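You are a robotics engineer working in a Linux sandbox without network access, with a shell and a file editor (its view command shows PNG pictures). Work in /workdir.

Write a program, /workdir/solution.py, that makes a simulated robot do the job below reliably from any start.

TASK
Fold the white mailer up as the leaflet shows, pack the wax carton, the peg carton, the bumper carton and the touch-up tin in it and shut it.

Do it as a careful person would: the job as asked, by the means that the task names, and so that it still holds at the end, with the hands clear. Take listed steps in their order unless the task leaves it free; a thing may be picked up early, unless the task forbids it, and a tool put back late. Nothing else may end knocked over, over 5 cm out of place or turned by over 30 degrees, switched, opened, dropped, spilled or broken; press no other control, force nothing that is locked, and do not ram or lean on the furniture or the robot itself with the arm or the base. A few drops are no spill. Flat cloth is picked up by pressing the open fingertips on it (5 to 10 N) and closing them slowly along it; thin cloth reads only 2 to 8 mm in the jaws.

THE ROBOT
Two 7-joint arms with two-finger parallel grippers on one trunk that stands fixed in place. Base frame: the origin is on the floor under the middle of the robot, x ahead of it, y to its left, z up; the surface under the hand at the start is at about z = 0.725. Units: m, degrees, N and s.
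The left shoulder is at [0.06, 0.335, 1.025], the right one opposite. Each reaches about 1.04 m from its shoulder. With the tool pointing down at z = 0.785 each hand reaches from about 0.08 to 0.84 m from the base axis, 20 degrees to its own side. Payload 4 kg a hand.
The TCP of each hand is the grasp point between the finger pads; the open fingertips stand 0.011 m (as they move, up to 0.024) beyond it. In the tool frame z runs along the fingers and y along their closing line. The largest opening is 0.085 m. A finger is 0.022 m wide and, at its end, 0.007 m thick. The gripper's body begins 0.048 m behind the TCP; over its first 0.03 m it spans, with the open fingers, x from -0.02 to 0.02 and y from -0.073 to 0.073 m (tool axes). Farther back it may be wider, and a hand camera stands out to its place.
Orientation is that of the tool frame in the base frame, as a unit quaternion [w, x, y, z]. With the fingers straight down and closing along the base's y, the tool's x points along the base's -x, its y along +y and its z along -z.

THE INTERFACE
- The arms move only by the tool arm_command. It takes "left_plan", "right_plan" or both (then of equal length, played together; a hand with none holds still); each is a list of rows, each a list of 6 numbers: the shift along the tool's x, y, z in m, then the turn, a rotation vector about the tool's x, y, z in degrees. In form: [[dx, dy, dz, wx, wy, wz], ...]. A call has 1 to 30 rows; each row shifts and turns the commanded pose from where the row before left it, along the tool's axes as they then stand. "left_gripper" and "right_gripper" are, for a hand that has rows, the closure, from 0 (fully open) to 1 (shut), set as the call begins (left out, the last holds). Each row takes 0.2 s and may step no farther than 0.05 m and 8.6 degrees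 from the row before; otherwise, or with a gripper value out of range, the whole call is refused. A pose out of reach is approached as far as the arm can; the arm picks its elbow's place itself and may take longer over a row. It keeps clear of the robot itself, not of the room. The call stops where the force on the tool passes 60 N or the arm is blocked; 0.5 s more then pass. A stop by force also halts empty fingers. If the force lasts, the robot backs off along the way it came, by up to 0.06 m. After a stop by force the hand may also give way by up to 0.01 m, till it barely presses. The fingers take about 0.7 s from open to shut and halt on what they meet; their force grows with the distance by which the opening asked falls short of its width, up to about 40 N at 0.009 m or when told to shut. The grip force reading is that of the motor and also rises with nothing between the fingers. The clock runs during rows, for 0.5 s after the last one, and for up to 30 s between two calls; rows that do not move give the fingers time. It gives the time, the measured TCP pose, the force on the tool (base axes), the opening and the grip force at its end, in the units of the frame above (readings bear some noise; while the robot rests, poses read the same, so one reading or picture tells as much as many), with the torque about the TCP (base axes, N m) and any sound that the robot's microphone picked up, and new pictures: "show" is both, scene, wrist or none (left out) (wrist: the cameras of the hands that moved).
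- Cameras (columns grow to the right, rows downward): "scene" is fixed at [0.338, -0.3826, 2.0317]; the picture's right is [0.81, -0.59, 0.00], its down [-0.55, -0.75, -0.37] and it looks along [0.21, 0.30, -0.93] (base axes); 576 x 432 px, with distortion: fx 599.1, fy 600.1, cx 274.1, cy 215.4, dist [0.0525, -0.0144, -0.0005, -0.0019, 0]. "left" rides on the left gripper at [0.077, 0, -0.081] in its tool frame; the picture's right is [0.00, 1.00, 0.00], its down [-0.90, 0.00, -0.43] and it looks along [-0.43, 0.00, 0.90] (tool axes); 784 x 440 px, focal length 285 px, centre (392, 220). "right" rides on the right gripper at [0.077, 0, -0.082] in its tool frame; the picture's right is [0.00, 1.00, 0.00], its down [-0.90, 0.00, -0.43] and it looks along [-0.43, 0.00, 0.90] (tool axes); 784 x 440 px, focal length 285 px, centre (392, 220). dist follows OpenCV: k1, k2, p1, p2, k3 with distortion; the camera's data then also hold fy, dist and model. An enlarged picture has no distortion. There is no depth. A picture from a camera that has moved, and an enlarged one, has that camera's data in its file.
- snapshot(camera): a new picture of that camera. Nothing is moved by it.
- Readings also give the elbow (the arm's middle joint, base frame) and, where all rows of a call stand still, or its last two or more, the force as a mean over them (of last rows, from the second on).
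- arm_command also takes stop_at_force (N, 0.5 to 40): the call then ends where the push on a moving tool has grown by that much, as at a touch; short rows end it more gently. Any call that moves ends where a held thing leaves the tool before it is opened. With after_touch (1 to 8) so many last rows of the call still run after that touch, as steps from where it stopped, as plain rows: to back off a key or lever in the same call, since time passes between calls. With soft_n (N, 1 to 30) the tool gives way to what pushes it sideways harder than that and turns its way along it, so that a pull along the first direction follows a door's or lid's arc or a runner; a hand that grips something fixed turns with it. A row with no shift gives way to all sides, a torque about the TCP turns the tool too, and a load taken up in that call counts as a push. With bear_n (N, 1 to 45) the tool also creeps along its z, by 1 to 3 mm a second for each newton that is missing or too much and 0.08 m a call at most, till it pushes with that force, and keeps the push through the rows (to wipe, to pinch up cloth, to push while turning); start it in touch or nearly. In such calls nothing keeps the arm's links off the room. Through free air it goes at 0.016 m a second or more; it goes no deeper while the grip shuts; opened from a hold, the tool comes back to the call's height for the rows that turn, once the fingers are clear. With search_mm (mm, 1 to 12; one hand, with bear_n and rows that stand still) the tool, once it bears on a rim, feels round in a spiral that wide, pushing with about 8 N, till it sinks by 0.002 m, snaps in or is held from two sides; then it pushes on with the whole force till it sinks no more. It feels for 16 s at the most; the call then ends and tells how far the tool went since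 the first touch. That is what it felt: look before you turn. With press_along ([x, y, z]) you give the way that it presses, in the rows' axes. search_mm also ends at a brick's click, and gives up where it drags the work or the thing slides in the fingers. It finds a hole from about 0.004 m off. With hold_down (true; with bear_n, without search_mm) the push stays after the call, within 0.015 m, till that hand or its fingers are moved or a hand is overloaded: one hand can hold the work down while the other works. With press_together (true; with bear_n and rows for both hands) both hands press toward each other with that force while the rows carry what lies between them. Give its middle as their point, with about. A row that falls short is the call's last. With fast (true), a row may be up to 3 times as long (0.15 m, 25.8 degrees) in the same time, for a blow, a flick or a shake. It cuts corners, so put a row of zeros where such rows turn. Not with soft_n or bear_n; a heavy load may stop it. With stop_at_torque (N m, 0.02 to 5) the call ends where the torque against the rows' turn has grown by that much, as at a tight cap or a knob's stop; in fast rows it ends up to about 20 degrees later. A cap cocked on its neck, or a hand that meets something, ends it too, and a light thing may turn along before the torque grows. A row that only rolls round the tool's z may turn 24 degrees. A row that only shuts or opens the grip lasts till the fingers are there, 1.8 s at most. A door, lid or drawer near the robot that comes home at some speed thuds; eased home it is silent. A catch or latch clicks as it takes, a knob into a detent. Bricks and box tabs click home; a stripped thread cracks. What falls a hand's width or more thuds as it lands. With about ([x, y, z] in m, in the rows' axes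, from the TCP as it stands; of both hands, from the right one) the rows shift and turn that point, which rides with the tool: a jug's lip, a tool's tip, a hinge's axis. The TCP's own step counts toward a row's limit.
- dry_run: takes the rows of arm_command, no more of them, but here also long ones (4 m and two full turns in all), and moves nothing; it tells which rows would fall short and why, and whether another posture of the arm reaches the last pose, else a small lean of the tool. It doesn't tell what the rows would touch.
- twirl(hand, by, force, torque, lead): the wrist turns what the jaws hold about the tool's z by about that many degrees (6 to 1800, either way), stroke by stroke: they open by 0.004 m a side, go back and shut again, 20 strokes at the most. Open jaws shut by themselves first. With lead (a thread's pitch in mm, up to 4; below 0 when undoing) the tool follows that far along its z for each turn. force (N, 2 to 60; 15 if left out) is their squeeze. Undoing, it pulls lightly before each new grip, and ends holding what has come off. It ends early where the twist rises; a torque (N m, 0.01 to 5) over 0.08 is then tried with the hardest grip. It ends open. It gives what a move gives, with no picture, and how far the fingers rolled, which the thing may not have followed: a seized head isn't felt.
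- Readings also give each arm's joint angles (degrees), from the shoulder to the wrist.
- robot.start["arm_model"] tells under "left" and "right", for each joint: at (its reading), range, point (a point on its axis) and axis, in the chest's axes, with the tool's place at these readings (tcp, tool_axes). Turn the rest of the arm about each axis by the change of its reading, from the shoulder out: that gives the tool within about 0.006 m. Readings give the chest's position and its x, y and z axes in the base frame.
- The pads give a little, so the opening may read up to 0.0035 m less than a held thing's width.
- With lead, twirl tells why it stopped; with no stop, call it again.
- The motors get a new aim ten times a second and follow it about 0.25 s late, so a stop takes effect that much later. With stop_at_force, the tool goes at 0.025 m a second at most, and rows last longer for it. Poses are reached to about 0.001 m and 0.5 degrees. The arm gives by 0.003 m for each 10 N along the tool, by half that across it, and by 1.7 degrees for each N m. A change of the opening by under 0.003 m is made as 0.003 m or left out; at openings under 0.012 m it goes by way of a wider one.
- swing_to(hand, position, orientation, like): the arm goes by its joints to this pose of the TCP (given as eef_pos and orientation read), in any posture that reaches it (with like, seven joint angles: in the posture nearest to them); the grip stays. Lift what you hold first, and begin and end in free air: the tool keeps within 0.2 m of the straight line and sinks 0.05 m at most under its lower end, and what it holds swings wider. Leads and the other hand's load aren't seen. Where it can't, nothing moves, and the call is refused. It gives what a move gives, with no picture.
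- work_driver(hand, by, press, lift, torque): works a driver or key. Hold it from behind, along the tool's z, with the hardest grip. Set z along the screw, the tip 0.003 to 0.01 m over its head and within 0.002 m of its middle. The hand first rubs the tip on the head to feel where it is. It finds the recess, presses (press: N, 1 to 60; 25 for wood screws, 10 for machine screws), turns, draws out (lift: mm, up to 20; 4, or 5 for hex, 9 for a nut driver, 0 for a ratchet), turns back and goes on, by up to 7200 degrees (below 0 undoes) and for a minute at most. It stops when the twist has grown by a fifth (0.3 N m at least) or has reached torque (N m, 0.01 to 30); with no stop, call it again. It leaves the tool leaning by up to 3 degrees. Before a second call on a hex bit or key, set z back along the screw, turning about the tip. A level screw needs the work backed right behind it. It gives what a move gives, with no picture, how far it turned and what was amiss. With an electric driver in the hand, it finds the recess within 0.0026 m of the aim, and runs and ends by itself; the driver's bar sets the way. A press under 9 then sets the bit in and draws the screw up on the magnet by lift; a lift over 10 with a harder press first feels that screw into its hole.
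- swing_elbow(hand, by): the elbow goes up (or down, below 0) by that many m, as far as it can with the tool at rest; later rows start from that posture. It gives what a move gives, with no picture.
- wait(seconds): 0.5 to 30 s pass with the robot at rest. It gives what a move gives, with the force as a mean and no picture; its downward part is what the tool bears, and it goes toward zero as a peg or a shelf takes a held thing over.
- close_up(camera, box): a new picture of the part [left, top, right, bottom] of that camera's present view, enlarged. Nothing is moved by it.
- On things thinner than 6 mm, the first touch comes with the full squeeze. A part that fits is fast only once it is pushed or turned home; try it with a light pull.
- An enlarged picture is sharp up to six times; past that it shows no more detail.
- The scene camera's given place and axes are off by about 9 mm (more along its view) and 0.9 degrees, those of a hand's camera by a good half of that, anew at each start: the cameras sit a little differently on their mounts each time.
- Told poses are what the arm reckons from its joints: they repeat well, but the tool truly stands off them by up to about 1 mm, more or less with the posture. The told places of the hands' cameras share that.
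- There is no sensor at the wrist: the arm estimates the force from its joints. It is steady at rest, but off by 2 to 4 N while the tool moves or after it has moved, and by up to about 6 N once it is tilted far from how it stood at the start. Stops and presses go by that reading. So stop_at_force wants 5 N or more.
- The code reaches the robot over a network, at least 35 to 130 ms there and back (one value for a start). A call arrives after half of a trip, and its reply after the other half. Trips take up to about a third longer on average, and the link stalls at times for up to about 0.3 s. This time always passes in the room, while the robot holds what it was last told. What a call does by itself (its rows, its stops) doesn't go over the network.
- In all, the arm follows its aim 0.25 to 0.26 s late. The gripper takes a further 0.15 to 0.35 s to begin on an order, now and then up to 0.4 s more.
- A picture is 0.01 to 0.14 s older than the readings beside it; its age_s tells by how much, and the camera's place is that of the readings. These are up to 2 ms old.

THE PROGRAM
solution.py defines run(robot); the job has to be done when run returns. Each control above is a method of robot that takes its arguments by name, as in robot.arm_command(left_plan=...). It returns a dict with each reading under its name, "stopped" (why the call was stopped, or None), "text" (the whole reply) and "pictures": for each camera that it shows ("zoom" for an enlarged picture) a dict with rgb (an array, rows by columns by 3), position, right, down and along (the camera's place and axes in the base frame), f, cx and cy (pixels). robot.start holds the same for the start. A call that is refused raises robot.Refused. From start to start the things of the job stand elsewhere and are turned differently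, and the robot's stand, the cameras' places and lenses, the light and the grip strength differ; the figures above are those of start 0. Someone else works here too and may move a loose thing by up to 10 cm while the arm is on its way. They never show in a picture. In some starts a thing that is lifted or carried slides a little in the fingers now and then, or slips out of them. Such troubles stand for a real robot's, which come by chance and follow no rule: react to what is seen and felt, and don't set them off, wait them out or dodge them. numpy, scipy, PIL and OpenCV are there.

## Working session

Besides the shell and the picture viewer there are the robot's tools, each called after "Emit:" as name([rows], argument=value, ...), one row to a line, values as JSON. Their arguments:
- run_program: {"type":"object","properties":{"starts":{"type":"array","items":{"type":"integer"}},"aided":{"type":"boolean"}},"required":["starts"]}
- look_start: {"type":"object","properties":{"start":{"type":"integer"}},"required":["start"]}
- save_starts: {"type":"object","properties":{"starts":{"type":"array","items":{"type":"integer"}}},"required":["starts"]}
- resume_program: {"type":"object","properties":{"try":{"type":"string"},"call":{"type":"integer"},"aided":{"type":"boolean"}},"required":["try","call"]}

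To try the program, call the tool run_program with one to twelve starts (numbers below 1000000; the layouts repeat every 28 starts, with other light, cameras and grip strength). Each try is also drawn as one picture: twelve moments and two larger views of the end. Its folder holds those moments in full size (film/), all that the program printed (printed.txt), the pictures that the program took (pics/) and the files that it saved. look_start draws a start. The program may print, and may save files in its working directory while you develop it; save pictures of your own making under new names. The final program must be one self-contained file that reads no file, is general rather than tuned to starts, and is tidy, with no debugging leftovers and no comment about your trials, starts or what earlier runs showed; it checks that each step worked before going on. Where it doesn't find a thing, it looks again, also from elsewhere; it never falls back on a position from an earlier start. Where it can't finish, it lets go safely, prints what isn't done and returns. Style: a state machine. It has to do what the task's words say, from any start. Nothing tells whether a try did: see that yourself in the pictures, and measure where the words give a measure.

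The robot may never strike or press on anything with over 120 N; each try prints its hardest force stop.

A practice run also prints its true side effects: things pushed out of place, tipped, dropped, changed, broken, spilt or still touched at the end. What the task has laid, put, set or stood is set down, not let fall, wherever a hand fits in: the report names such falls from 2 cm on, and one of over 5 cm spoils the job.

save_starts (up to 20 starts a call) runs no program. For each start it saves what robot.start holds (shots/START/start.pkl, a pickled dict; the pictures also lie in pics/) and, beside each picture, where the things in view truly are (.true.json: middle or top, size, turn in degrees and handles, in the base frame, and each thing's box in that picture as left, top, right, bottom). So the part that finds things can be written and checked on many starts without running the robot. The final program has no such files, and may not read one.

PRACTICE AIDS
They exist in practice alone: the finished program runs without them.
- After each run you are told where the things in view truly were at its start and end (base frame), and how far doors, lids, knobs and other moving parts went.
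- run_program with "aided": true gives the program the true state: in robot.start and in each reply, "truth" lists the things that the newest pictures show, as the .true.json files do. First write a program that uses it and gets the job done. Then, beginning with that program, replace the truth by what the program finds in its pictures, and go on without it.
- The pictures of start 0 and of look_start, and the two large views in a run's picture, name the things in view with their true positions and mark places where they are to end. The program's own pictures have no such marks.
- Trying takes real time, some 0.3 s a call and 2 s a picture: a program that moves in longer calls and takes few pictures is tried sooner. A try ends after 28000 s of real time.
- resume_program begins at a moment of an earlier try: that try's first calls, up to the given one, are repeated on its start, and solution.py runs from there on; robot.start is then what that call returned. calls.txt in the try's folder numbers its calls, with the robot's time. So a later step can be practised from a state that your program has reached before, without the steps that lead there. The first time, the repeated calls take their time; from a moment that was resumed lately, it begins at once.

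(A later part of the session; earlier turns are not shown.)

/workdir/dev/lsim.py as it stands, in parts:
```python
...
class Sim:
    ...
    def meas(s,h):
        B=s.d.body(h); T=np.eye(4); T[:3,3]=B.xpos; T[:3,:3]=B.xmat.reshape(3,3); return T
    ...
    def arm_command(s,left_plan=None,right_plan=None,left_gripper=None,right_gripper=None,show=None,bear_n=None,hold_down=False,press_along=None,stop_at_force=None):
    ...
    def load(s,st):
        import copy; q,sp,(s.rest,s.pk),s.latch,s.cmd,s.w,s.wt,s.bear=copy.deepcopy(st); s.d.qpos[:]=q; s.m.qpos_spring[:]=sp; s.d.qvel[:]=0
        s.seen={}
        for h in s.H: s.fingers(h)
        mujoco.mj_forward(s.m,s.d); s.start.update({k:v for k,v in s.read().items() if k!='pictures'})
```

```bash
cd /workdir/dev; cat f2.py x4.py; cat mk.sh last.sh show.sh res.py; cat r.py
```

```text
def tuck_grip(side, lid, tuck, press=0):
    """A hand's grip on the tuck flap of the formed box, the camera toward its own side."""
    flap = lid_frame(90, lid) @ pose((30, 264 - press, 1.5), spin((tuck, 0, 0)))
    return mirrored(flap @ tip_at(axes((0, -1, 0), (1, 0, 0)), (0, 14, 0)), side)


def take_tuck(arms, M, side, lid, rep):
    hand = HAND_OF[side]
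    at = lambda *k: M @ tuck_grip(side, *k)
    T = shifted(at(lid, -lid), M[:3, :3] @ (0, 12, 0))
    arms.travel({hand: shifted(T, (0, 0, 85))}, widths={hand: 66})
    arms.move(hand, T, step=25, rest=1); rep('astride')
    arms.move(hand, at(lid, -lid), width=0, rest=3); rep(f'pinched {arms.width(hand):.1f}')
    arms.move(hand, at(lid / 2, -lid / 2), at(0, 0), at(0, 0, 5), step=15, rest=1); rep('upright')


def wing_pose(M, side, angle):
    """The shut fingers on the outside of a wing of the upright lid."""
    lid = lid_frame(90, 0)
    normal = lid[:3, :3] @ (sin(angle), 0, -cos(angle))
    point = apply(lid, (97 + 46 * cos(angle), 215, 1.5 + 46 * sin(angle))) + 1.5 * normal
    R = spin((0, 0, np.interp(angle, [70, 160], [0, -28]))) @ leaning(50, 0, -90)
    return M @ mirrored(pressing(R, 0, point, normal), side)


def fold_wing(arms, M, side, rep):
    hand = HAND_OF[side]
    at = lambda angle: wing_pose(M, side, angle)
    outside = shifted(at(-20), M[:3, :3] @ (side * 50, 0, 25))
    arms.travel({hand: outside}, widths={hand: 0})
    arms.move(hand, *map(at, range(-20, 91, 10)), step=20, rest=1); rep('90')
    arms.move(hand, *map(at, range(100, 186, 10)), step=15, rest=2); rep('peak')
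    arms.move(hand, *map(at, range(165, 74, -15)), shifted(at(75), M[:3, :3] @ (side * 70, -20, 50))); rep('rest')


def lid_pose(lid, tuck, near, far):
    """One fingertip on the lid `near` its fold with the tuck flap, the other `far` down the flap; also their opening."""
    F = lid_frame(90, lid)
    a = apply(F, (0, 264 - near, 0))
    b = apply(F, (0, 264 + far * cos(tuck) + 1.5 * sin(tuck), 1.5 + far * sin(tuck) - 1.5 * cos(tuck)))
    width = np.linalg.norm(a - b)
    return tip_at(axes(np.cross(a - b, (1, 0, 0)), (-1, 0, 0)), (a + b) / 2, width), width


def hook_pose(lid, width=84):
    """The upright open hand with its far finger behind the lid."""
    point = apply(lid_frame(90, lid), (0, 264 - 22, 0))
    return placed(leaning(0, 0, 180), point, (0, -width / 2, tip_reach(width)))


def shut_lid(arms, M, rep):
    hand = 'left'
    at = lambda *k: M @ tuck_grip(-1, *k)
    H = M @ placed(leaning(20, 0, 0), (108.5, -35, 71), (-5, 0, tip_reach(0)))
    arms.travel({'right': shifted(H, (0, 0, 50))})
    hold(arms, 'right', H, 14); rep('held')
    arms.move(hand, *[at(*k) for k in np.linspace((0, 0), (-42, 116), 15)], rest=2); rep('tuck')
    arms.move(hand, *[at(*k) for k in np.linspace((-42, 116), (10, 58), 8)], rest=1)
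    arms.move(hand, at(3, 58), width=45, rest=3)
    arms.move(hand, backed(at(3, 58), 70)); rep('let go'); keep('tuck')
    T = shifted(M @ hook_pose(-8), (0, 0, 0))
    arms.travel({hand: shifted(T, (0, 0, 90))}, widths={hand: 84})
    arms.move(hand, T, step=25); rep('behind')
    arms.move(hand, *[M @ hook_pose(a) for a in range(0, 31, 5)], step=15, rest=1); rep('30')
    arms.move(hand, *[M @ hook_pose(a) for a in range(35, 51, 5)], step=15, rest=1); rep('50')
    for k in ((52, 55, 24, 50), (53, 75, 28, 46), (54, 95, 30, 42), (56, 114, 32, 36), (64, 114, 32, 32), (71, 110, 32, 28)):
        T, width = lid_pose(*k)
        arms.move(hand, M @ T, width=width, rest=1); rep(f'{k[:2]} w{width:.0f}')
    last = lambda lid, R: M @ placed(R, apply(lid_frame(90, lid), (0, 264 - 32, 0)), (0, -width / 2 - 2, tip_reach(width)))
    arms.move(hand, last(71, leaning(0, 0, 180)), rest=1); rep('upright')
    arms.move(hand, *[last(a, leaning(0, 0, 180)) for a in (80, 86, 90)], step=8, rest=1); rep('down')
    arms.move(hand, shifted(arms.aim[hand], (0, 0, -14)), step=5, rest=2); rep('pressed')
    arms.move(hand, shifted(arms.aim[hand], (0, 0, 120)), step=15); rep('off')
    let_go(arms, 'right', H, 100); rep('end')
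def run(robot):
    if OPT:
        SIM.put(FW=90, BW=90, L=-22, RLW=19, LFE=90, RFE=90, LBE=90, RBE=90, ROW=90, LOW=90, RWT=90, LWT=90, RIW=90, LIW=90)
    arms = Arms(robot); M = true_frame(robot.snapshot(camera='scene'))
    rep = lambda t: peek(arms, M, t, c=(0, 40, 110), w=170)
    arms.follow({h: [shifted(arms.aim[h], (0, 0, 1000 - arms.aim[h][2, 3]))] for h in HANDS})
    for side in (1, -1):
        other = HAND_OF[-side]
        arms.travel({other: shifted(wing_pose(M, -side, 60), M[:3, :3] @ (-side * 90, 0, 90))})
        take_tuck(arms, M, side, -22 if side > 0 else -15, rep)
        fold_wing(arms, M, -side, rep)
        if side > 0:
            arms.move('right', M @ tuck_grip(1, -8, 8), step=15)
            arms.move('right', M @ tuck_grip(1, -8, 8), width=60, rest=3)
            arms.move('right', shifted(arms.aim['right'], (0, 0, 90))); rep('free')
    keep('wings')
    shut_lid(arms, M, rep)
    robot.wait(seconds=10); rep('later')
#!/bin/bash
cd /workdir/dev; cat "$@" > ../solution.py; python3 -m py_compile ../solution.py && echo built
#!/bin/bash
ls -d /workdir/runs/* | sort -V | tail -1
#!/bin/bash
# show.sh [N last zooms] [cols] [scale]
cd /workdir/dev; d=$(./last.sh); echo $d; cat $d/log.txt; rm -f /tmp/a.png; python3 mont.py ${2:-4} ${3:-0.5} $(ls $d/pics/*_zoom.png | tail -${1:-12}) 2>/dev/null
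"""res.py RUN CALL -> r.py with the aims at that call"""
import sys,json,glob
d=glob.glob(f'/workdir/runs/{int(sys.argv[1]):03d}_*')[0]; n=int(sys.argv[2])
t=[float(l.split()[1]) for l in open(d+'/calls.txt') if l.split()[0]==str(n)][0]
A=[json.loads(l) for l in open(d+'/aims.txt')]; a=[x for x in A if x[0]<=t+.06][-1]
open('/workdir/dev/r.py','w').write(f'RESUME={a[1]}\n'); print(d,t,a[0])cat: r.py: No such file or directory
```

```bash
cd /workdir/runs/033_start15; ls; tail -8 calls.txt; ls film; tail -12 log.txt; ls pics | tail -3
```

```text
aims.txt
calls.txt
film
film.png
log.txt
pics
printed.txt
solution.py
246 349.6 s arm_command
247 351.6 s arm_command
248 353.2 s arm_command
249 353.3 s close_up
250 354.4 s arm_command
251 356.8 s arm_command
252 358.4 s arm_command
253 358.5 s close_up
00_224s.png
01_226s.png
02_234s.png
03_248s.png
04_262s.png
05_277s.png
06_277s.png
07_293s.png
08_309s.png
09_327s.png
10_345s.png
11_359s.png
335 150 w37.7 f0.8 | 519 -77 0 -95 0 RIW=48  | lag Fl[-7, -6, 35]
336 160 w28.9 f3.0 | 519 -77 0 -95 0 RIW=61 ROW=90  | lag r[-2, -1, -2] Fl[-7, -6, 35]
338 170 w24.1 f18.4 | 519 -77 0 -95 0 RIW=79 RWT=86  | lag r[0, -1, -5] Fl[-7, -6, 35] Fr[1, 0, 9]
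339 180 w10.4 f25.4 | 519 -77 0 -95 0 RIW=99 RWT=81  | lag r[-2, -1, -7] Fl[-6, -5, 36] Fr[6, -2, 15]
STOP stopped in row 4 (right hand): the held thing left the tool; the commanded pose 
343 leant | 518 -78 2 -96 1 RIW=98 LIW=87 RWT=82 LWT=94  | lag r[-2, 0, 1] Fl[-8, -5, 40] Fr[4, 4, -1]
344 palm 12 w9.6 | 518 -78 0 -96 0   | lag r[-2, 0, -3] Fl[-7, -4, 40] Fr[6, 3, 5]
346 palm 4 w9.6 | 518 -78 0 -96 0 RIW=97  | lag r[-2, 0, -6] Fl[-7, -4, 40] Fr[8, 1, 14]
347 palm -4 w10.0 | 518 -78 0 -96 0 RIW=88 RWT=92  | lag r[-2, 0, -14] Fl[-7, -3, 40] Fr[10, -1, 29]
348 palm -12 w10.0 | 518 -78 0 -96 0 RIW=86 RWT=94  | lag Fl[-7, -3, 39] Fr[11, -5, 45]
353 left | 518 -79 1 -96 0   | lag Fl[-7, -4, 40]
358 left | 519 -80 0 -96 0 LWT=93  | lag
289_zoom.png
293_zoom.json
293_zoom.png
```

```bash
cd /workdir/dev; cat lsim.py | head -330; cat lrun.py
```

```text
"""Local stand-in: hinged card + two floating 2F-85 hands, same API as the robot (no pictures)."""
import mujoco, numpy as np, math, pickle, cv2, collections
from scipy.spatial.transform import Rotation as Rot
TABLE=.725
def rect(x0,x1,y0,y1): return [(x0,y0),(x1,y0),(x1,y1),(x0,y1)]
P={'front wall':('base',(0,-66.6),(-1,0,0),rect(-106.5,106.5,-135,-66.6),213),
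   'back wall':('base',(0,66.4),(1,0,0),rect(-106.5,106.5,66.4,134.3),213),
   'lid':('back wall',(0,134.3),(1,0,0),rect(-98.3,98.3,134.3,264),197),
   'tuck flap':('lid',(0,264),(1,0,0),[(-93,264),(93,264),(93,304.5),(86.5,320),(71,326.5),(-71,326.5),(-86.5,320),(-93,304.5)],186)}
for n,s in (('left',-1),('right',1)):
    m=lambda L:[(s*x,y) for x,y in L]
    P[n+' front ear']=('front wall',(s*105,0),(0,-s,0),m([(105,-70),(168.5,-70),(168.5,-117),(143,-131),(105,-133)]),63)
    P[n+' back ear']=('back wall',(s*105,0),(0,-s,0),m([(105,70),(168.5,70),(168.5,117),(143,131),(105,133)]),63)
    P[n+' lid wing']=('lid',(s*97,0),(0,-s,0),m([(97,137),(120,142),(135,155),(156.6,193),(156.6,239),(97,258)]),121)
    P[n+' outer wall']=('base',(s*108.3,0),(0,-s,0),m(rect(108.3,176.3,-68.3,68.3)),136)
    P[n+' wall top']=(n+' outer wall',(s*176.3,0),(0,-s,0),m(rect(176.3,183,-64.3,64.3)),130)
    P[n+' inner wall']=(n+' wall top',(s*183,0),(0,-s,0),m([(183,-64.3),(249.3,-61),(249.3,61),(183,64.3)]),130)
def mesh(name,poly,z0=0,z1=3):
    return f'<mesh name="{name}" vertex="'+' '.join(f'{x/1e3} {y/1e3} {z/1e3}' for x,y in poly for z in (z0,z1))+'"/>'
def area(p): p=np.array(p,float); return abs(np.cross(p,np.roll(p,-1,0)).sum())/2e6
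def link(w):
    dy=(w-.0852)/2*1e3; y=37+dy; return dy,math.sqrt(57.5**2-y*y)-44
def xml(o):
    A=mesh('base',rect(-99.3,99.3,-66.5,66.5))+''.join(mesh(f'rim{g}',rect(g*104.5,g*108.3,-66.5,66.5))+''.join(mesh(f'tab{g}{y}',rect(g*249,g*251.8,y-12,y+12)) for y in(-35,35)) for g in(-1,1))+''.join(mesh(n,v[3]) for n,v in P.items())
    def body(n):
        par,h,ax,poly,L=P[n]; k=o['k']*L/213*(.7 if 'wing' in n else 1)
        return f'<body name="{n}"><joint name="{n}" pos="{h[0]/1e3} {h[1]/1e3} .0015" axis="{ax[0]} {ax[1]} {ax[2]}" stiffness="{k}" damping="{k*.006}" armature="2e-5" frictionloss="{k*.002}" range="{o["rmin"]} 180"/><geom name="{n}" class="card" mesh="{n}" mass="{area(poly)*.45}"/>'+(''.join(f'<geom name="{n} tab{y}" class="card" mesh="tab{1 if "right" in n else -1}{y}" mass="1e-5"/>' for y in(-35,35)) if 'inner' in n else '')+''.join(body(c) for c in P if P[c][0]==n)+'</body>'
    H=Q=U=''
    for h in ('left','right'):
        H+=f'<body name="{h}" gravcomp="1"><inertial pos="0 0 0" mass="1.5" diaginertia=".01 .01 .01"/>'
        for a,k in zip(np.eye(3),(o['kl'],o['kl'],1300)): H+=f'<joint type="slide" axis="{a[0]} {a[1]} {a[2]}" stiffness="{k}" damping="{k*.05}"/>'
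        H+='<joint type="ball" stiffness="34" damping="1.5"/>'
        H+=f'<geom name="{h}:wrist" class="hand" type="cylinder" size=".044 .10" pos="0 0 -.24"/><geom name="{h}:base" class="hand" type="cylinder" size=".0375 .02" pos="0 0 -.12"/><geom name="{h}:palm" class="hand" size=".024 .040 .019" pos="0 0 -.083"/>'
        H+=f'<geom name="{h}:box" class="hand" size=".012 .017 .03" pos="-.045 0 -.112"/><geom name="{h}:cam" class="hand" size=".033 .016 .016" pos=".068 0 -.1"/><geom name="{h}:vision" class="hand" size=".03 .045 .025" pos=".06 0 -.165"/>'
        for f,q in (('+','1 0 0 0'),('-','0 0 0 1')):
            lim='solimplimit=".95 .99 .001" solreflimit=".005 1" axis="1 0 0"'; J='<inertial pos="0 0 0" mass=".02" diaginertia="4e-6 4e-6 4e-6"/>'
            H+=f'''<body pos="0 0 -.1388" quat="{q}"><body pos="0 .0306 .0549" gravcomp="1">{J}<joint name="{h}{f}d" range="0 46" armature=".005" damping=".1" {lim}/><geom name="{h}:driver{f}" class="hand" size=".012 .007" fromto="0 0 0 0 .036 -.004"/>
<body name="{h}{f}c" pos="0 .0315 -.00376" gravcomp="1">{J}<joint range="-90 0" armature=".001" {lim}/><geom name="{h}:coupler{f}" class="hand" size=".012 .006" fromto="0 0 -.005 0 .0061 .052"/></body></body>
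<body pos="0 .0132 .0609" gravcomp="1">{J}<joint range="-17 46" armature=".001" stiffness=".05" springref="150" damping=".00125" axis="1 0 0"/><geom name="{h}:spring{f}" class="hand" size=".0195 .005" fromto="0 0 0 0 .039 .046"/>
<body name="{h}{f}f" pos="0 .055 .0375" gravcomp="1">{J}<joint range="-50 50" armature=".001" pos="0 -.018 .0065" {lim}/><geom name="{h}:knuckle{f}" class="hand" size=".013 .014 .0075" pos="0 -.0082 .0024"/>
<geom name="{h}:pad{f}" class="hand" contype="{10 if f=='+' else 2}" conaffinity="{5 if f=='+' else 13}" friction="{o["mup"]}" priority="1" size=".011 .0034 .01875" pos="0 -.0222 .03227"/><geom name="{h}:back{f}" class="hand" size=".007 .0033 .017" pos="0 -.0156 .028"/></body></body></body>'''
            Q+=f'<connect anchor="0 0 0" body1="{h}{f}f" body2="{h}{f}c" solimp=".95 .99 .001" solref=".005 1"/>'
        Q+=f'<joint joint1="{h}+d" joint2="{h}-d" solimp=".95 .99 .001" solref=".005 1"/>'
        U+=f'<position joint="{h}+d" kp="50" kv="3" forcerange="-4.5 4.5"/>'
        H+='</body>'
    I=''
    for n,(g,m) in o.get('items',{}).items(): I+=f'<body name="{n}"><freejoint name="{n}"/><geom name="{n}" class="card" {g} mass="{m}"/></body>'
    return f'''<mujoco><option timestep=".002" integrator="implicitfast" cone="elliptic" impratio="10"></option>
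<default><geom solref=".004 1" solimp=".95 .99 .001"/><default class="card"><geom type="mesh" friction="{min(o['muc'],o['mut'])}" contype="1" conaffinity="7"/></default><default class="hand"><geom type="box" friction=".5" contype="2" conaffinity="5"/></default></default>
<asset>{A}</asset><worldbody><geom name="table" type="plane" size="2 2 .1" pos="0 0 {TABLE}" friction="{o['mut']}" contype="4" conaffinity="3"/>
<body name="base"><freejoint name="base"/><geom name="base" class="card" mesh="base" mass=".015"/><geom name="base l" class="card" mesh="rim-1" mass=".0005"/><geom name="base r" class="card" mesh="rim1" mass=".0005"/>{''.join(body(c) for c in P if P[c][0]=='base')}</body>{H}{I}</worldbody><equality>{Q}</equality><actuator>{U}</actuator></mujoco>'''
def wq(R): q=np.zeros(4); mujoco.mju_mat2Quat(q,np.ascontiguousarray(R).ravel()); return q
class Sim:
    class Refused(Exception): pass
    def __init__(s,centre=(.53,0),yaw=-90,seed=0,**o):
        s.o=o=dict(dict(k=1.0,kl=1450,mup=.8,muc=.4,mut=.38,rmin=-100,set=.563),**o)
        s.m=m=mujoco.MjModel.from_xml_string(xml(o)); s.d=d=mujoco.MjData(m)
        for i in range(m.ngeom):
            for k,v in (('spring',.005),('driver',.007),('coupler',.006)):
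                if k in m.geom(i).name: m.geom_size[i,1]=v
        st=pickle.load(open('/workdir/shots/23/start.pkl','rb'))
        a=m.joint('base').qposadr[0]; d.qpos[a:a+7]=[*centre,TABLE,*wq(Rot.from_euler('z',yaw,degrees=True).as_matrix())]
        s.adr=np.array([m.joint(n).qposadr[0] for n in P]); s.rest=np.zeros(len(P)); s.jid=[m.joint(n).id for n in P]; s.k0=m.jnt_stiffness[s.jid].copy(); s.latch={}
        s.set=np.array([o['set'] for n in P]); s.lo=np.zeros(len(P)); s.pk=np.ones(len(P)); s.seen={}; s.n=0; s.H={}; s.cmd={}; s.w={}; s.wt={}; s.bear={}; s.hits=collections.OrderedDict(); s.frames=[]; s.trace=[]; s.dt=.2
        for h in ('left','right'):
            j=m.body(h).jntadr[0]; s.H[h]=m.jnt_qposadr[j]
            T=np.eye(4); T[:3,3]=st[h+'_eef_pos']; q=st[h+'_orientation']; T[:3,:3]=Rot.from_quat([*q[1:],q[0]]).as_matrix(); s.cmd[h]=T
            s.w[h]=s.wt[h]=.0852; s.aim(h,T); d.qpos[s.H[h]:s.H[h]+7]=m.qpos_spring[s.H[h]:s.H[h]+7]; s.fingers(h)
        s.names=[m.geom(i).name for i in range(m.ngeom)]
        mujoco.mj_forward(m,d); s.start=dict(st,**s.read()); s.start['pictures']=st['pictures']; s.on_row=None
    def aim(s,h,T): a=s.H[h]; s.m.qpos_spring[a:a+3]=T[:3,3]; s.m.qpos_spring[a+3:a+7]=wq(T[:3,:3])
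    def width(s,h): return np.linalg.norm(s.d.geom(h+':pad+').xpos-s.d.geom(h+':pad-').xpos)-.0068
    def fingers(s,h): s.d.ctrl[int(h=='right')]=math.atan2(37,44)-math.asin((s.w[h]*500-5.6)/57.5) if s.w[h]>.001 else .9
    def force(s,h):
        a=s.H[h]; return (s.d.qpos[a:a+3]-s.m.qpos_spring[a:a+3])*[s.o['kl'],s.o['kl'],1300]
    def tick(s):
        m,d=s.m,s.d
        for h in s.H:
            s.w[h]+=max(-.0012,min(.0012,s.wt[h]-s.w[h])); s.fingers(h)
        q=d.qpos[s.adr]; g=np.degrees(q); s.lo=np.minimum(s.lo,g); s.pk=pk=np.maximum(s.pk,np.abs(g))
        s.rest=np.clip(s.rest,np.where(g>10,.563*(g-10),g-10),np.where(g<-10,.563*(g+10),np.maximum(g+12,0)))
        M=13*np.tanh(.8*pk/13)*(1-.0025*np.maximum(0,pk-30))
        m.qpos_spring[s.adr]=np.radians(s.rest); m.jnt_stiffness[s.jid]=s.k0*M/np.minimum(pk,.437*pk+5.63)
        for n,g,i in (('left',-1,9),('right',1,15)):
            if q[i]<1.2: continue
            B=d.body(n+' inner wall'); p=B.xpos+B.xmat.reshape(3,3)@[g*.2518,0,.0015]; Z=d.body('base'); p=Z.xmat.reshape(3,3).T@(p-Z.xpos)
            if n not in s.latch and abs(g*p[0]-.1016)<.002 and p[2]<.0019:
                s.latch[n]=1; s.hits['CLICK '+n]=0
            if n in s.latch:
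                for k in (' outer wall',' wall top',' inner wall'): J=m.joint(n+k); m.qpos_spring[J.qposadr[0]]=math.pi/2; J.stiffness[0]=2
        mujoco.mj_step(m,d,5)
        f=np.zeros(6)
        s.n+=1
        if s.n%5: return
        for i,(g1,g2) in enumerate(d.contact.geom.tolist()):
            a,b=s.names[g1],s.names[g2]
            if ':' not in a: a,b=b,a
            if b=='table' and ':' not in a or a=='table' or a[:-1]==b[:-1]: continue
            mujoco.mj_contactForce(m,d,i,f); k=a.rstrip('+-')+'>'+b
            if f[0]>.15: s.hits[k]=max(s.hits.get(k,0),f[0])
    def meas(s,h):
        B=s.d.body(h); T=np.eye(4); T[:3,3]=B.xpos; T[:3,:3]=B.xmat.reshape(3,3); return T
    def read(s,stopped=None):
        r={'stopped':stopped,'text':'','t':s.d.time,'pictures':{}}
        for h in s.H:
            T=s.meas(h); r[h+'_eef_pos']=list(T[:3,3]); r[h+'_orientation']=list(wq(T[:3,:3])); r[h+'_ft_force']=list(s.force(h).round(1)); r[h+'_grip_width']=s.width(h); r[h+'_joint angles']=[0]*7; r[h+'_finger_force']=0
        B=s.d.body('base'); R=B.xmat.reshape(3,3)
        r['truth']=[{'name':'white mailer','centre':list((B.xpos+R@[0,0,.0015]).round(4)),'yaw':round(math.degrees(math.atan2(R[1,0],R[0,0])),1),'tilt':round(math.degrees(math.acos(min(1,R[2,2]))))}]+[{'name':'white mailer '+n,'now':round(math.degrees(a),1)} for n,a in zip(P,s.d.qpos[s.adr])]
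        return r
    def arm_command(s,left_plan=None,right_plan=None,left_gripper=None,right_gripper=None,show=None,bear_n=None,hold_down=False,press_along=None,stop_at_force=None):
        plans={h:p for h,p in (('left',left_plan),('right',right_plan)) if p}
        for h,g in (('left',left_gripper),('right',right_gripper)):
            if g is not None: s.wt[h]=.0852*(1-g)
        for h in plans:
            s.bear.pop(h,None)
            if bear_n: s.bear[h]=(s.cmd[h][:3,:3]@np.array(press_along or [0,0,1.]),bear_n,s.cmd[h].copy())
        def creep(h):
            u,n,_=s.bear[h]; s.cmd[h][:3,3]+=u*max(-2e-4,min(2e-4,(n+s.force(h)@u)*2e-5))
        N=len(next(iter(plans.values()))); f0={h:s.force(h) for h in plans}
        for i in range(N):
            n=int(s.dt*100)
            for h,p in plans.items():
                assert np.linalg.norm(p[i][:3])<=.05001 and np.linalg.norm(p[i][3:])<=8.601
            R0={h:s.cmd[h][:3,:3].copy() for h in plans}
            dR={h:Rot.from_rotvec(np.radians(p[i][3:])/n).as_matrix() for h,p in plans.items()}
            for k in range(n):
                for h,p in plans.items():
                    s.cmd[h][:3,3]+=R0[h]@np.array(p[i][:3])/n; s.cmd[h][:3,:3]=s.cmd[h][:3,:3]@dR[h]
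                for h in s.H:
                    if h in s.bear: creep(h)
                    s.aim(h,s.cmd[h])
                s.tick()
            s.trace.append({h:(s.cmd[h].copy(),s.w[h]) for h in s.H})
            if s.on_row: s.on_row(s)
            for h in plans:
                if np.linalg.norm(s.force(h))>60: s.hits['FORCE '+h]=60
        for k in range(200 if bear_n else 30):
            for h in s.bear: creep(h); s.aim(h,s.cmd[h])
            s.tick()
        if not hold_down:
            for h in plans: s.bear.pop(h,None)
        return s.read()
    def wait(s,seconds):
        for k in range(int(min(seconds,1)*100)): s.tick()
        return s.read()
    def snapshot(s,camera=None): return s.read()
    def close_up(s,**k): return s.read()
    def draw(s,az=-60,el=25,c=(0,30,70),size=(420,340),span=520,label='',hide=()):
        m,d=s.m,s.d; B=d.body('base'); R=B.xmat.reshape(3,3); R=Rot.from_euler('z',math.atan2(R[1,0],R[0,0])).as_matrix()
        a,e=math.radians(az),math.radians(el); v=-R@np.array([math.cos(e)*math.cos(a),math.cos(e)*math.sin(a),math.sin(e)]); r=np.cross(v,[0,0,1]); r/=np.linalg.norm(r); u=np.cross(v,r)
        C=np.r_[B.xpos[:2],TABLE]+R@np.array(c)/1e3; k=size[0]/span*1e3; img=np.full((size[1],size[0],3),(120,160,190),np.uint8); zb=np.full(img.shape[:2],1e9); yy,xx=np.mgrid[:size[1],:size[0]]
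        from scipy.spatial import ConvexHull
        for i in range(1,m.ngeom):
            z=m.geom_size[i]; t=m.geom_type[i]
            if any(k in s.names[i] for k in hide): continue
            if t==7: j=m.geom_dataid[i]; V=m.mesh_vert[m.mesh_vertadr[j]:m.mesh_vertadr[j]+m.mesh_vertnum[j]]
            elif t==5: V=np.array([(z[0]*math.cos(q),z[0]*math.sin(q),g*z[1]) for q in np.arange(12)*math.pi/6 for g in (-1,1)])
            else: V=np.array([(x,y,w) for x in (-1,1) for y in (-1,1) for w in (-1,1)])*z
            W=(V@d.geom_xmat[i].reshape(3,3).T+d.geom_xpos[i]-C)@np.array([r,u,v]).T*k+[size[0]/2,size[1]/2,0]; Hh=ConvexHull(W); n=s.names[i]
            col=np.array((60,60,230) if 'pad' in n else (130,110,90) if n.startswith('left:') else (90,130,90) if ':' in n else (200,240,255) if 'ear' in n or 'wing' in n else (250,250,250))
            for f,q in zip(Hh.simplices,Hh.equations):
                if q[2]>-1e-3: continue
                M=np.zeros(zb.shape,np.uint8); cv2.fillConvexPoly(M,(W[f,:2]*16).astype(np.int32),1,shift=4); M=M>0
                Z=np.full(zb.shape,1e9); Z[M]=np.clip(-(q[0]*xx[M]+q[1]*yy[M]+q[3])/q[2],W[f,2].min(),W[f,2].max()); M&=Z<zb; zb[M]=Z[M]; img[M]=col*(.45+.55*abs(q[:3]@[.35,.5,.79]))
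        cv2.putText(img,label,(3,14),0,.45,(0,0,0),1); s.frames.append(img); return img
    def sheet(s,cols=4,f='/tmp/a.png'):
        F=s.frames+[s.frames[0]*0]*(-len(s.frames)%cols); cv2.imwrite(f,np.vstack([np.hstack(F[i:i+cols]) for i in range(0,len(F),cols)]))
    def put(s,**ang):
        for i,n in enumerate(P):
            k=''.join(w[0] for w in n.split()).upper()
            if k in ang: s.d.qpos[s.adr[i]]=math.radians(ang[k]); s.rest[i]=ang[k]; s.pk[i]=abs(ang[k])/.563+10
        s.lo=np.degrees(s.d.qpos[s.adr]); s.wait(1); s.wait(1)
    def save(s): 
        import copy; return copy.deepcopy((s.d.qpos.copy(),s.m.qpos_spring.copy(),(s.rest,s.pk),s.latch,s.cmd,s.w,s.wt,s.bear))
    def load(s,st):
        import copy; q,sp,(s.rest,s.pk),s.latch,s.cmd,s.w,s.wt,s.bear=copy.deepcopy(st); s.d.qpos[:]=q; s.m.qpos_spring[:]=sp; s.d.qvel[:]=0
        s.seen={}
        for h in s.H: s.fingers(h)
        mujoco.mj_forward(s.m,s.d); s.start.update({k:v for k,v in s.read().items() if k!='pictures'})
import sys,time,pickle,numpy as np,warnings
warnings.filterwarnings('ignore')
import lsim
def setup(files,**o):
    g={}; exec(compile(''.join(open(f).read() for f in files),'sol','exec'),g); S=lsim.Sim(**o); short=g['short']
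    if o.get('load'): S.load(pickle.load(open(f"/tmp/{o['load']}.pk",'rb')))
    def peek(arms,M,tag='',**k):
        r=S.read(); m=r['truth'][0]
        if o.get('quiet') and not tag.startswith('!'): return r
        H=[]
        for k,v in S.hits.items():
            a,_,b=k.partition('>'); a=a.replace('left:','l:').replace('right:','r:') if ':' in a else short(a); b=b if ':' in b or b in('table','base','lid') else short(b)
            if not(a.endswith(':pad') and b in('base','table')): H.append(f'{a}>{b}={v:.0f}' if not k.startswith('CLICK') else k)
        print(tag,'|',*(np.array(m['centre'])*1e3-[0,0,726.5]).round().astype(int),m['yaw'],m['tilt'] or '',' '.join(f"{short(t['name'])}={t['now']:.0f}"+(f'({lo:.0f})' if lo<min(t['now'],was)-4 else '') for t,lo,was in zip(r['truth'][1:],S.lo,g.setdefault('WAS',S.lo*0)) if abs(t['now']-was)>1.5 or lo<was-4 or tag=='M' and abs(t['now'])>2),'|',*H); S.hits.clear(); S.lo=np.array([t['now'] for t in r['truth'][1:]]); g['WAS']=S.lo.copy()
        if o.get('draw'): S.draw(label=tag[:30],**o['draw'])
        return r
    g['peek']=peek; g['log']=print; g['SIM']=S; g['keep']=lambda n: pickle.dump(S.save(),open(f'/tmp/{n}.pk','wb')); g['OPT']=o
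    return g,S
if __name__=='__main__':
    o=eval('dict('+sys.argv[1]+')'); g,S=setup(sys.argv[2:],**o); t=time.time()
    try: g['run'](S)
    finally:
        print('sim',round(S.d.time),'real',round(time.time()-t)); pickle.dump(S.trace,open('/tmp/trace.pk','wb'))
        if S.frames: S.sheet(o.get('cols',4))
```

View /workdir/runs/033_start15/film.png

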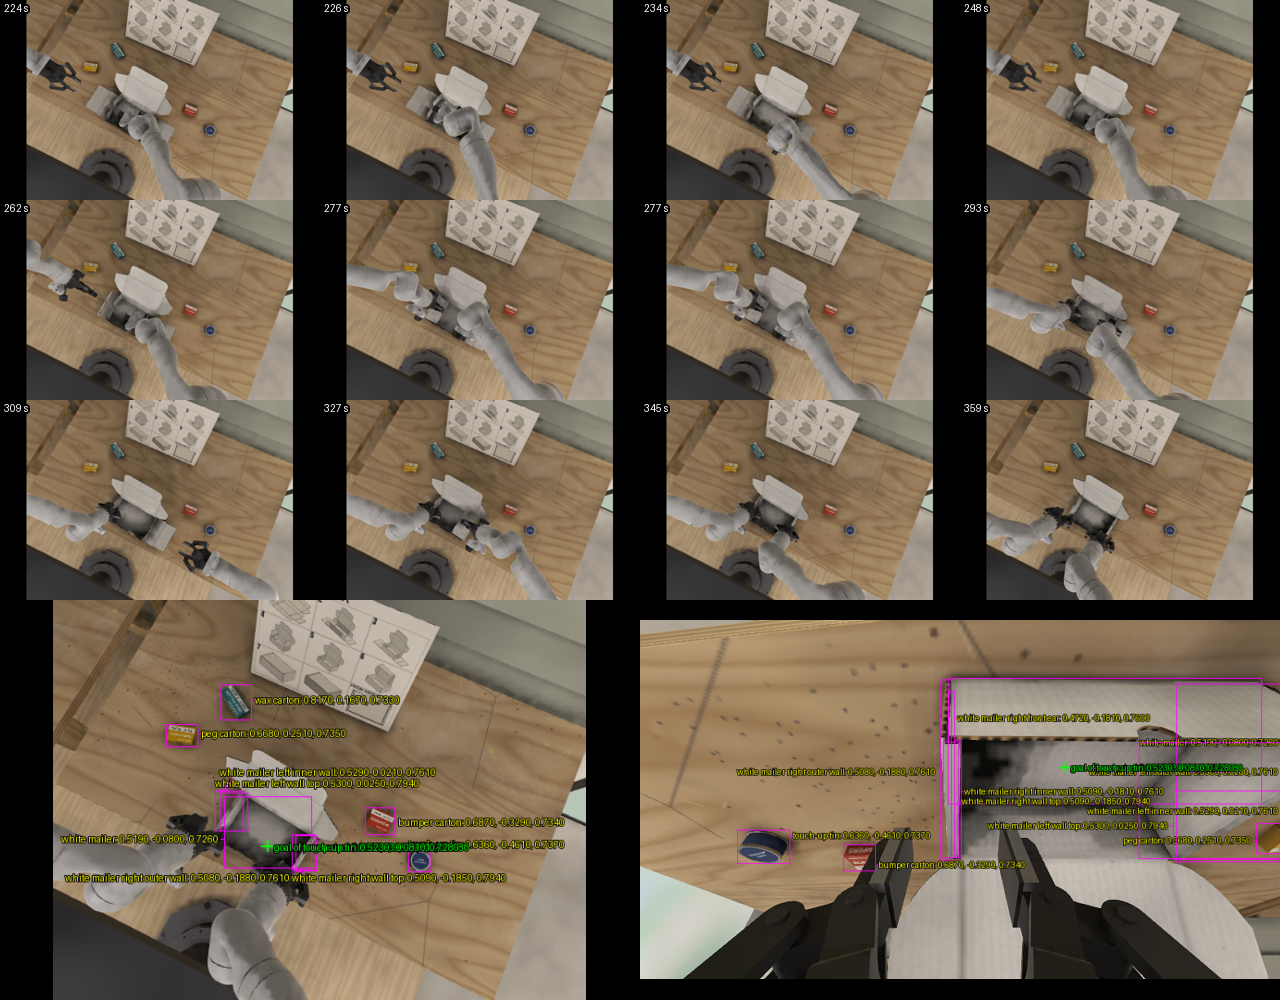

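```bash
cd /workdir; python3 - <<'E'
import json
d=json.load(open('shots/15/pics/000_scene.true.json')) if False else None
import glob
f=sorted(glob.glob('shots/15/pics/*scene*.true.json'))[0]
for t in json.load(open(f)) if isinstance(json.load(open(f)),list) else json.load(open(f)).get('things',[]):
    print({k:v for k,v in t.items() if k!='box'})
E
ls shots/15/pics
```

```text
{'name': 'white mailer', 'centre': [0.515, -0.077, 0.726], 'size': [0.216, 0.133, 0.003], 'yaw': -93.0, 'tilt': 0, 'foot_top_z': [0.725, 0.728]}
{'name': 'wax carton', 'centre': [0.817, 0.167, 0.733], 'size': [0.09, 0.04, 0.017], 'yaw': 60.0, 'tilt': 0, 'foot_top_z': [0.725, 0.742]}
{'name': 'white mailer inside', 'top': [0.519, -0.077, 0.728], 'size': [0.172, 0.106], 'yaw': -93.0}
{'name': 'peg carton', 'centre': [0.668, 0.251, 0.735], 'size': [0.07, 0.045, 0.02], 'yaw': 107.0, 'tilt': 0, 'foot_top_z': [0.725, 0.745]}
{'name': 'bumper carton', 'centre': [0.687, -0.329, 0.734], 'size': [0.06, 0.05, 0.018], 'yaw': 91.0, 'tilt': 0, 'foot_top_z': [0.725, 0.743]}
{'name': 'touch-up tin', 'centre': [0.636, -0.461, 0.737], 'size': [0.05, 0.05, 0.025], 'yaw': 106.0, 'tilt': 0, 'foot_top_z': [0.725, 0.75]}
{'name': 'white mailer right inner wall', 'centre': [0.502, -0.293, 0.726], 'handles': [[0.501, -0.319, 0.726]], 'moves': 'turns', 'axis': [-1.0, 0.06, 0.0], 'pivot': [0.504, -0.259, 0.726], 'now': 0.0, 'shut_open': [90.0, 0.0]}
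{'name': 'white mailer right wall top', 'centre': [0.505, -0.256, 0.726], 'moves': 'turns', 'axis': [-1.0, 0.06, 0.0], 'pivot': [0.505, -0.253, 0.726], 'now': 0.0, 'shut_open': [90.0, 0.0]}
{'name': 'white mailer right outer wall', 'centre': [0.507, -0.219, 0.726], 'moves': 'turns', 'axis': [-1.0, 0.06, 0.0], 'pivot': [0.509, -0.185, 0.726], 'now': 0.0, 'shut_open': [90.0, 0.0]}
{'name': 'white mailer right back ear', 'centre': [0.606, -0.217, 0.726], 'handles': [[0.601, -0.241, 0.726]], 'moves': 'turns', 'axis': [-1.0, 0.06, 0.0], 'pivot': [0.61, -0.187, 0.726], 'now': 0.0, 'shut_open': [90.0, 0.0]}
{'name': 'white mailer right front ear', 'centre': [0.408, -0.205, 0.726], 'handles': [[0.411, -0.23, 0.726]], 'moves': 'turns', 'axis': [-1.0, 0.06, 0.0], 'pivot': [0.408, -0.175, 0.726], 'now': 0.0, 'shut_open': [90.0, 0.0]}
{'name': 'white mailer right lid wing', 'centre': [0.708, -0.211, 0.726], 'handles': [[0.721, -0.237, 0.726]], 'moves': 'turns', 'axis': [-1.0, 0.06, 0.0], 'pivot': [0.707, -0.185, 0.726], 'now': 0.0, 'shut_open': [90.0, 0.0]}
{'name': 'white mailer left front ear', 'centre': [0.424, 0.064, 0.726], 'handles': [[0.43, 0.088, 0.726]], 'moves': 'turns', 'axis': [1.0, -0.06, 0.0], 'pivot': [0.421, 0.034, 0.726], 'now': -0.0, 'shut_open': [90.0, 0.0]}
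{'name': 'white mailer left outer wall', 'centre': [0.524, 0.066, 0.726], 'moves': 'turns', 'axis': [1.0, -0.06, 0.0], 'pivot': [0.522, 0.032, 0.726], 'now': 0.0, 'shut_open': [90.0, 0.0]}
{'name': 'white mailer left wall top', 'centre': [0.526, 0.103, 0.726], 'moves': 'turns', 'axis': [1.0, -0.06, 0.0], 'pivot': [0.526, 0.099, 0.726], 'now': 0.0, 'shut_open': [90.0, 0.0]}
{'name': 'white mailer left inner wall', 'centre': [0.528, 0.14, 0.726], 'handles': [[0.53, 0.165, 0.726]], 'moves': 'turns', 'axis': [1.0, -0.06, 0.0], 'pivot': [0.526, 0.106, 0.726], 'now': 0.0, 'shut_open': [90.0, 0.0]}
000_left.json
000_left.png
000_left.true.json
000_right.json
000_right.png
000_right.true.json
000_scene.json
000_scene.png
000_scene.true.json
```

```bash
cd /workdir/dev; cat > /tmp/prof.py <<'E'
import sys; sys.path.insert(0,'/workdir/dev')
import lsim, numpy as np, mujoco, warnings; warnings.filterwarnings('ignore')
from scipy.spatial import ConvexHull
S=lsim.Sim()
for w in (0,40,50,60,70,85):
    S.arm_command(left_plan=[[0]*6]*6,left_gripper=1-w/85.2)
    T=np.linalg.inv(S.meas('left')); pts=[]
    for i in range(S.m.ngeom):
        if S.names[i].startswith('left:'):
            z=S.m.geom_size[i]
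            if S.m.geom_type[i]!=6: continue
            g=np.linspace(-1,1,21); V=np.array(np.meshgrid([-1,1],g,g)).reshape(3,-1).T*z
            W=V@S.d.geom_xmat[i].reshape(3,3).T+S.d.geom_xpos[i]; pts.append((W@T[:3,:3].T+T[:3,3])*1e3)
    P=np.vstack(pts); tip=P[:,2].max()
    print(w,round(tip,1),[(h,int(np.abs(P[tip-P[:,2]<=h,1]).max())) for h in (20,30,40,50,55,60,65,70,80,100)])
E
python3 /tmp/prof.py; tail -3 ../runs/033_start15/aims.txt | cut -c1-100
```

```text
0 23.9 [(20, 13), (30, 13), (40, 13), (50, 32), (55, 36), (60, 39), (65, 43), (70, 48), (80, 56), (100, 63)]
40 22.3 [(20, 32), (30, 32), (40, 33), (50, 51), (55, 51), (60, 53), (65, 55), (70, 57), (80, 61), (100, 68)]
50 20.8 [(20, 37), (30, 37), (40, 38), (50, 56), (55, 56), (60, 58), (65, 59), (70, 61), (80, 63), (100, 68)]
60 18.8 [(20, 42), (30, 42), (40, 43), (50, 61), (55, 61), (60, 62), (65, 62), (70, 63), (80, 65), (100, 68)]
70 16.2 [(20, 47), (30, 47), (40, 48), (50, 66), (55, 66), (60, 66), (65, 66), (70, 67), (80, 67), (100, 68)]
85 10.9 [(20, 55), (30, 55), (40, 55), (50, 73), (55, 73), (60, 73), (65, 73), (70, 73), (80, 73), (100, 73)]
[354.4, {"left": [[-0.902708, 0.068321, 0.424795, 526.3], [0.060467, 0.997658, -0.03196, 25.8], [-0.
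[356.8, {"left": [[-0.902708, 0.068321, 0.424795, 526.3], [0.060467, 0.997658, -0.03196, 25.8], [-0.
[358.4, {"left": [[-0.902708, 0.068321, 0.424795, 479.572519], [0.060467, 0.997658, -0.03196, 29.315
```

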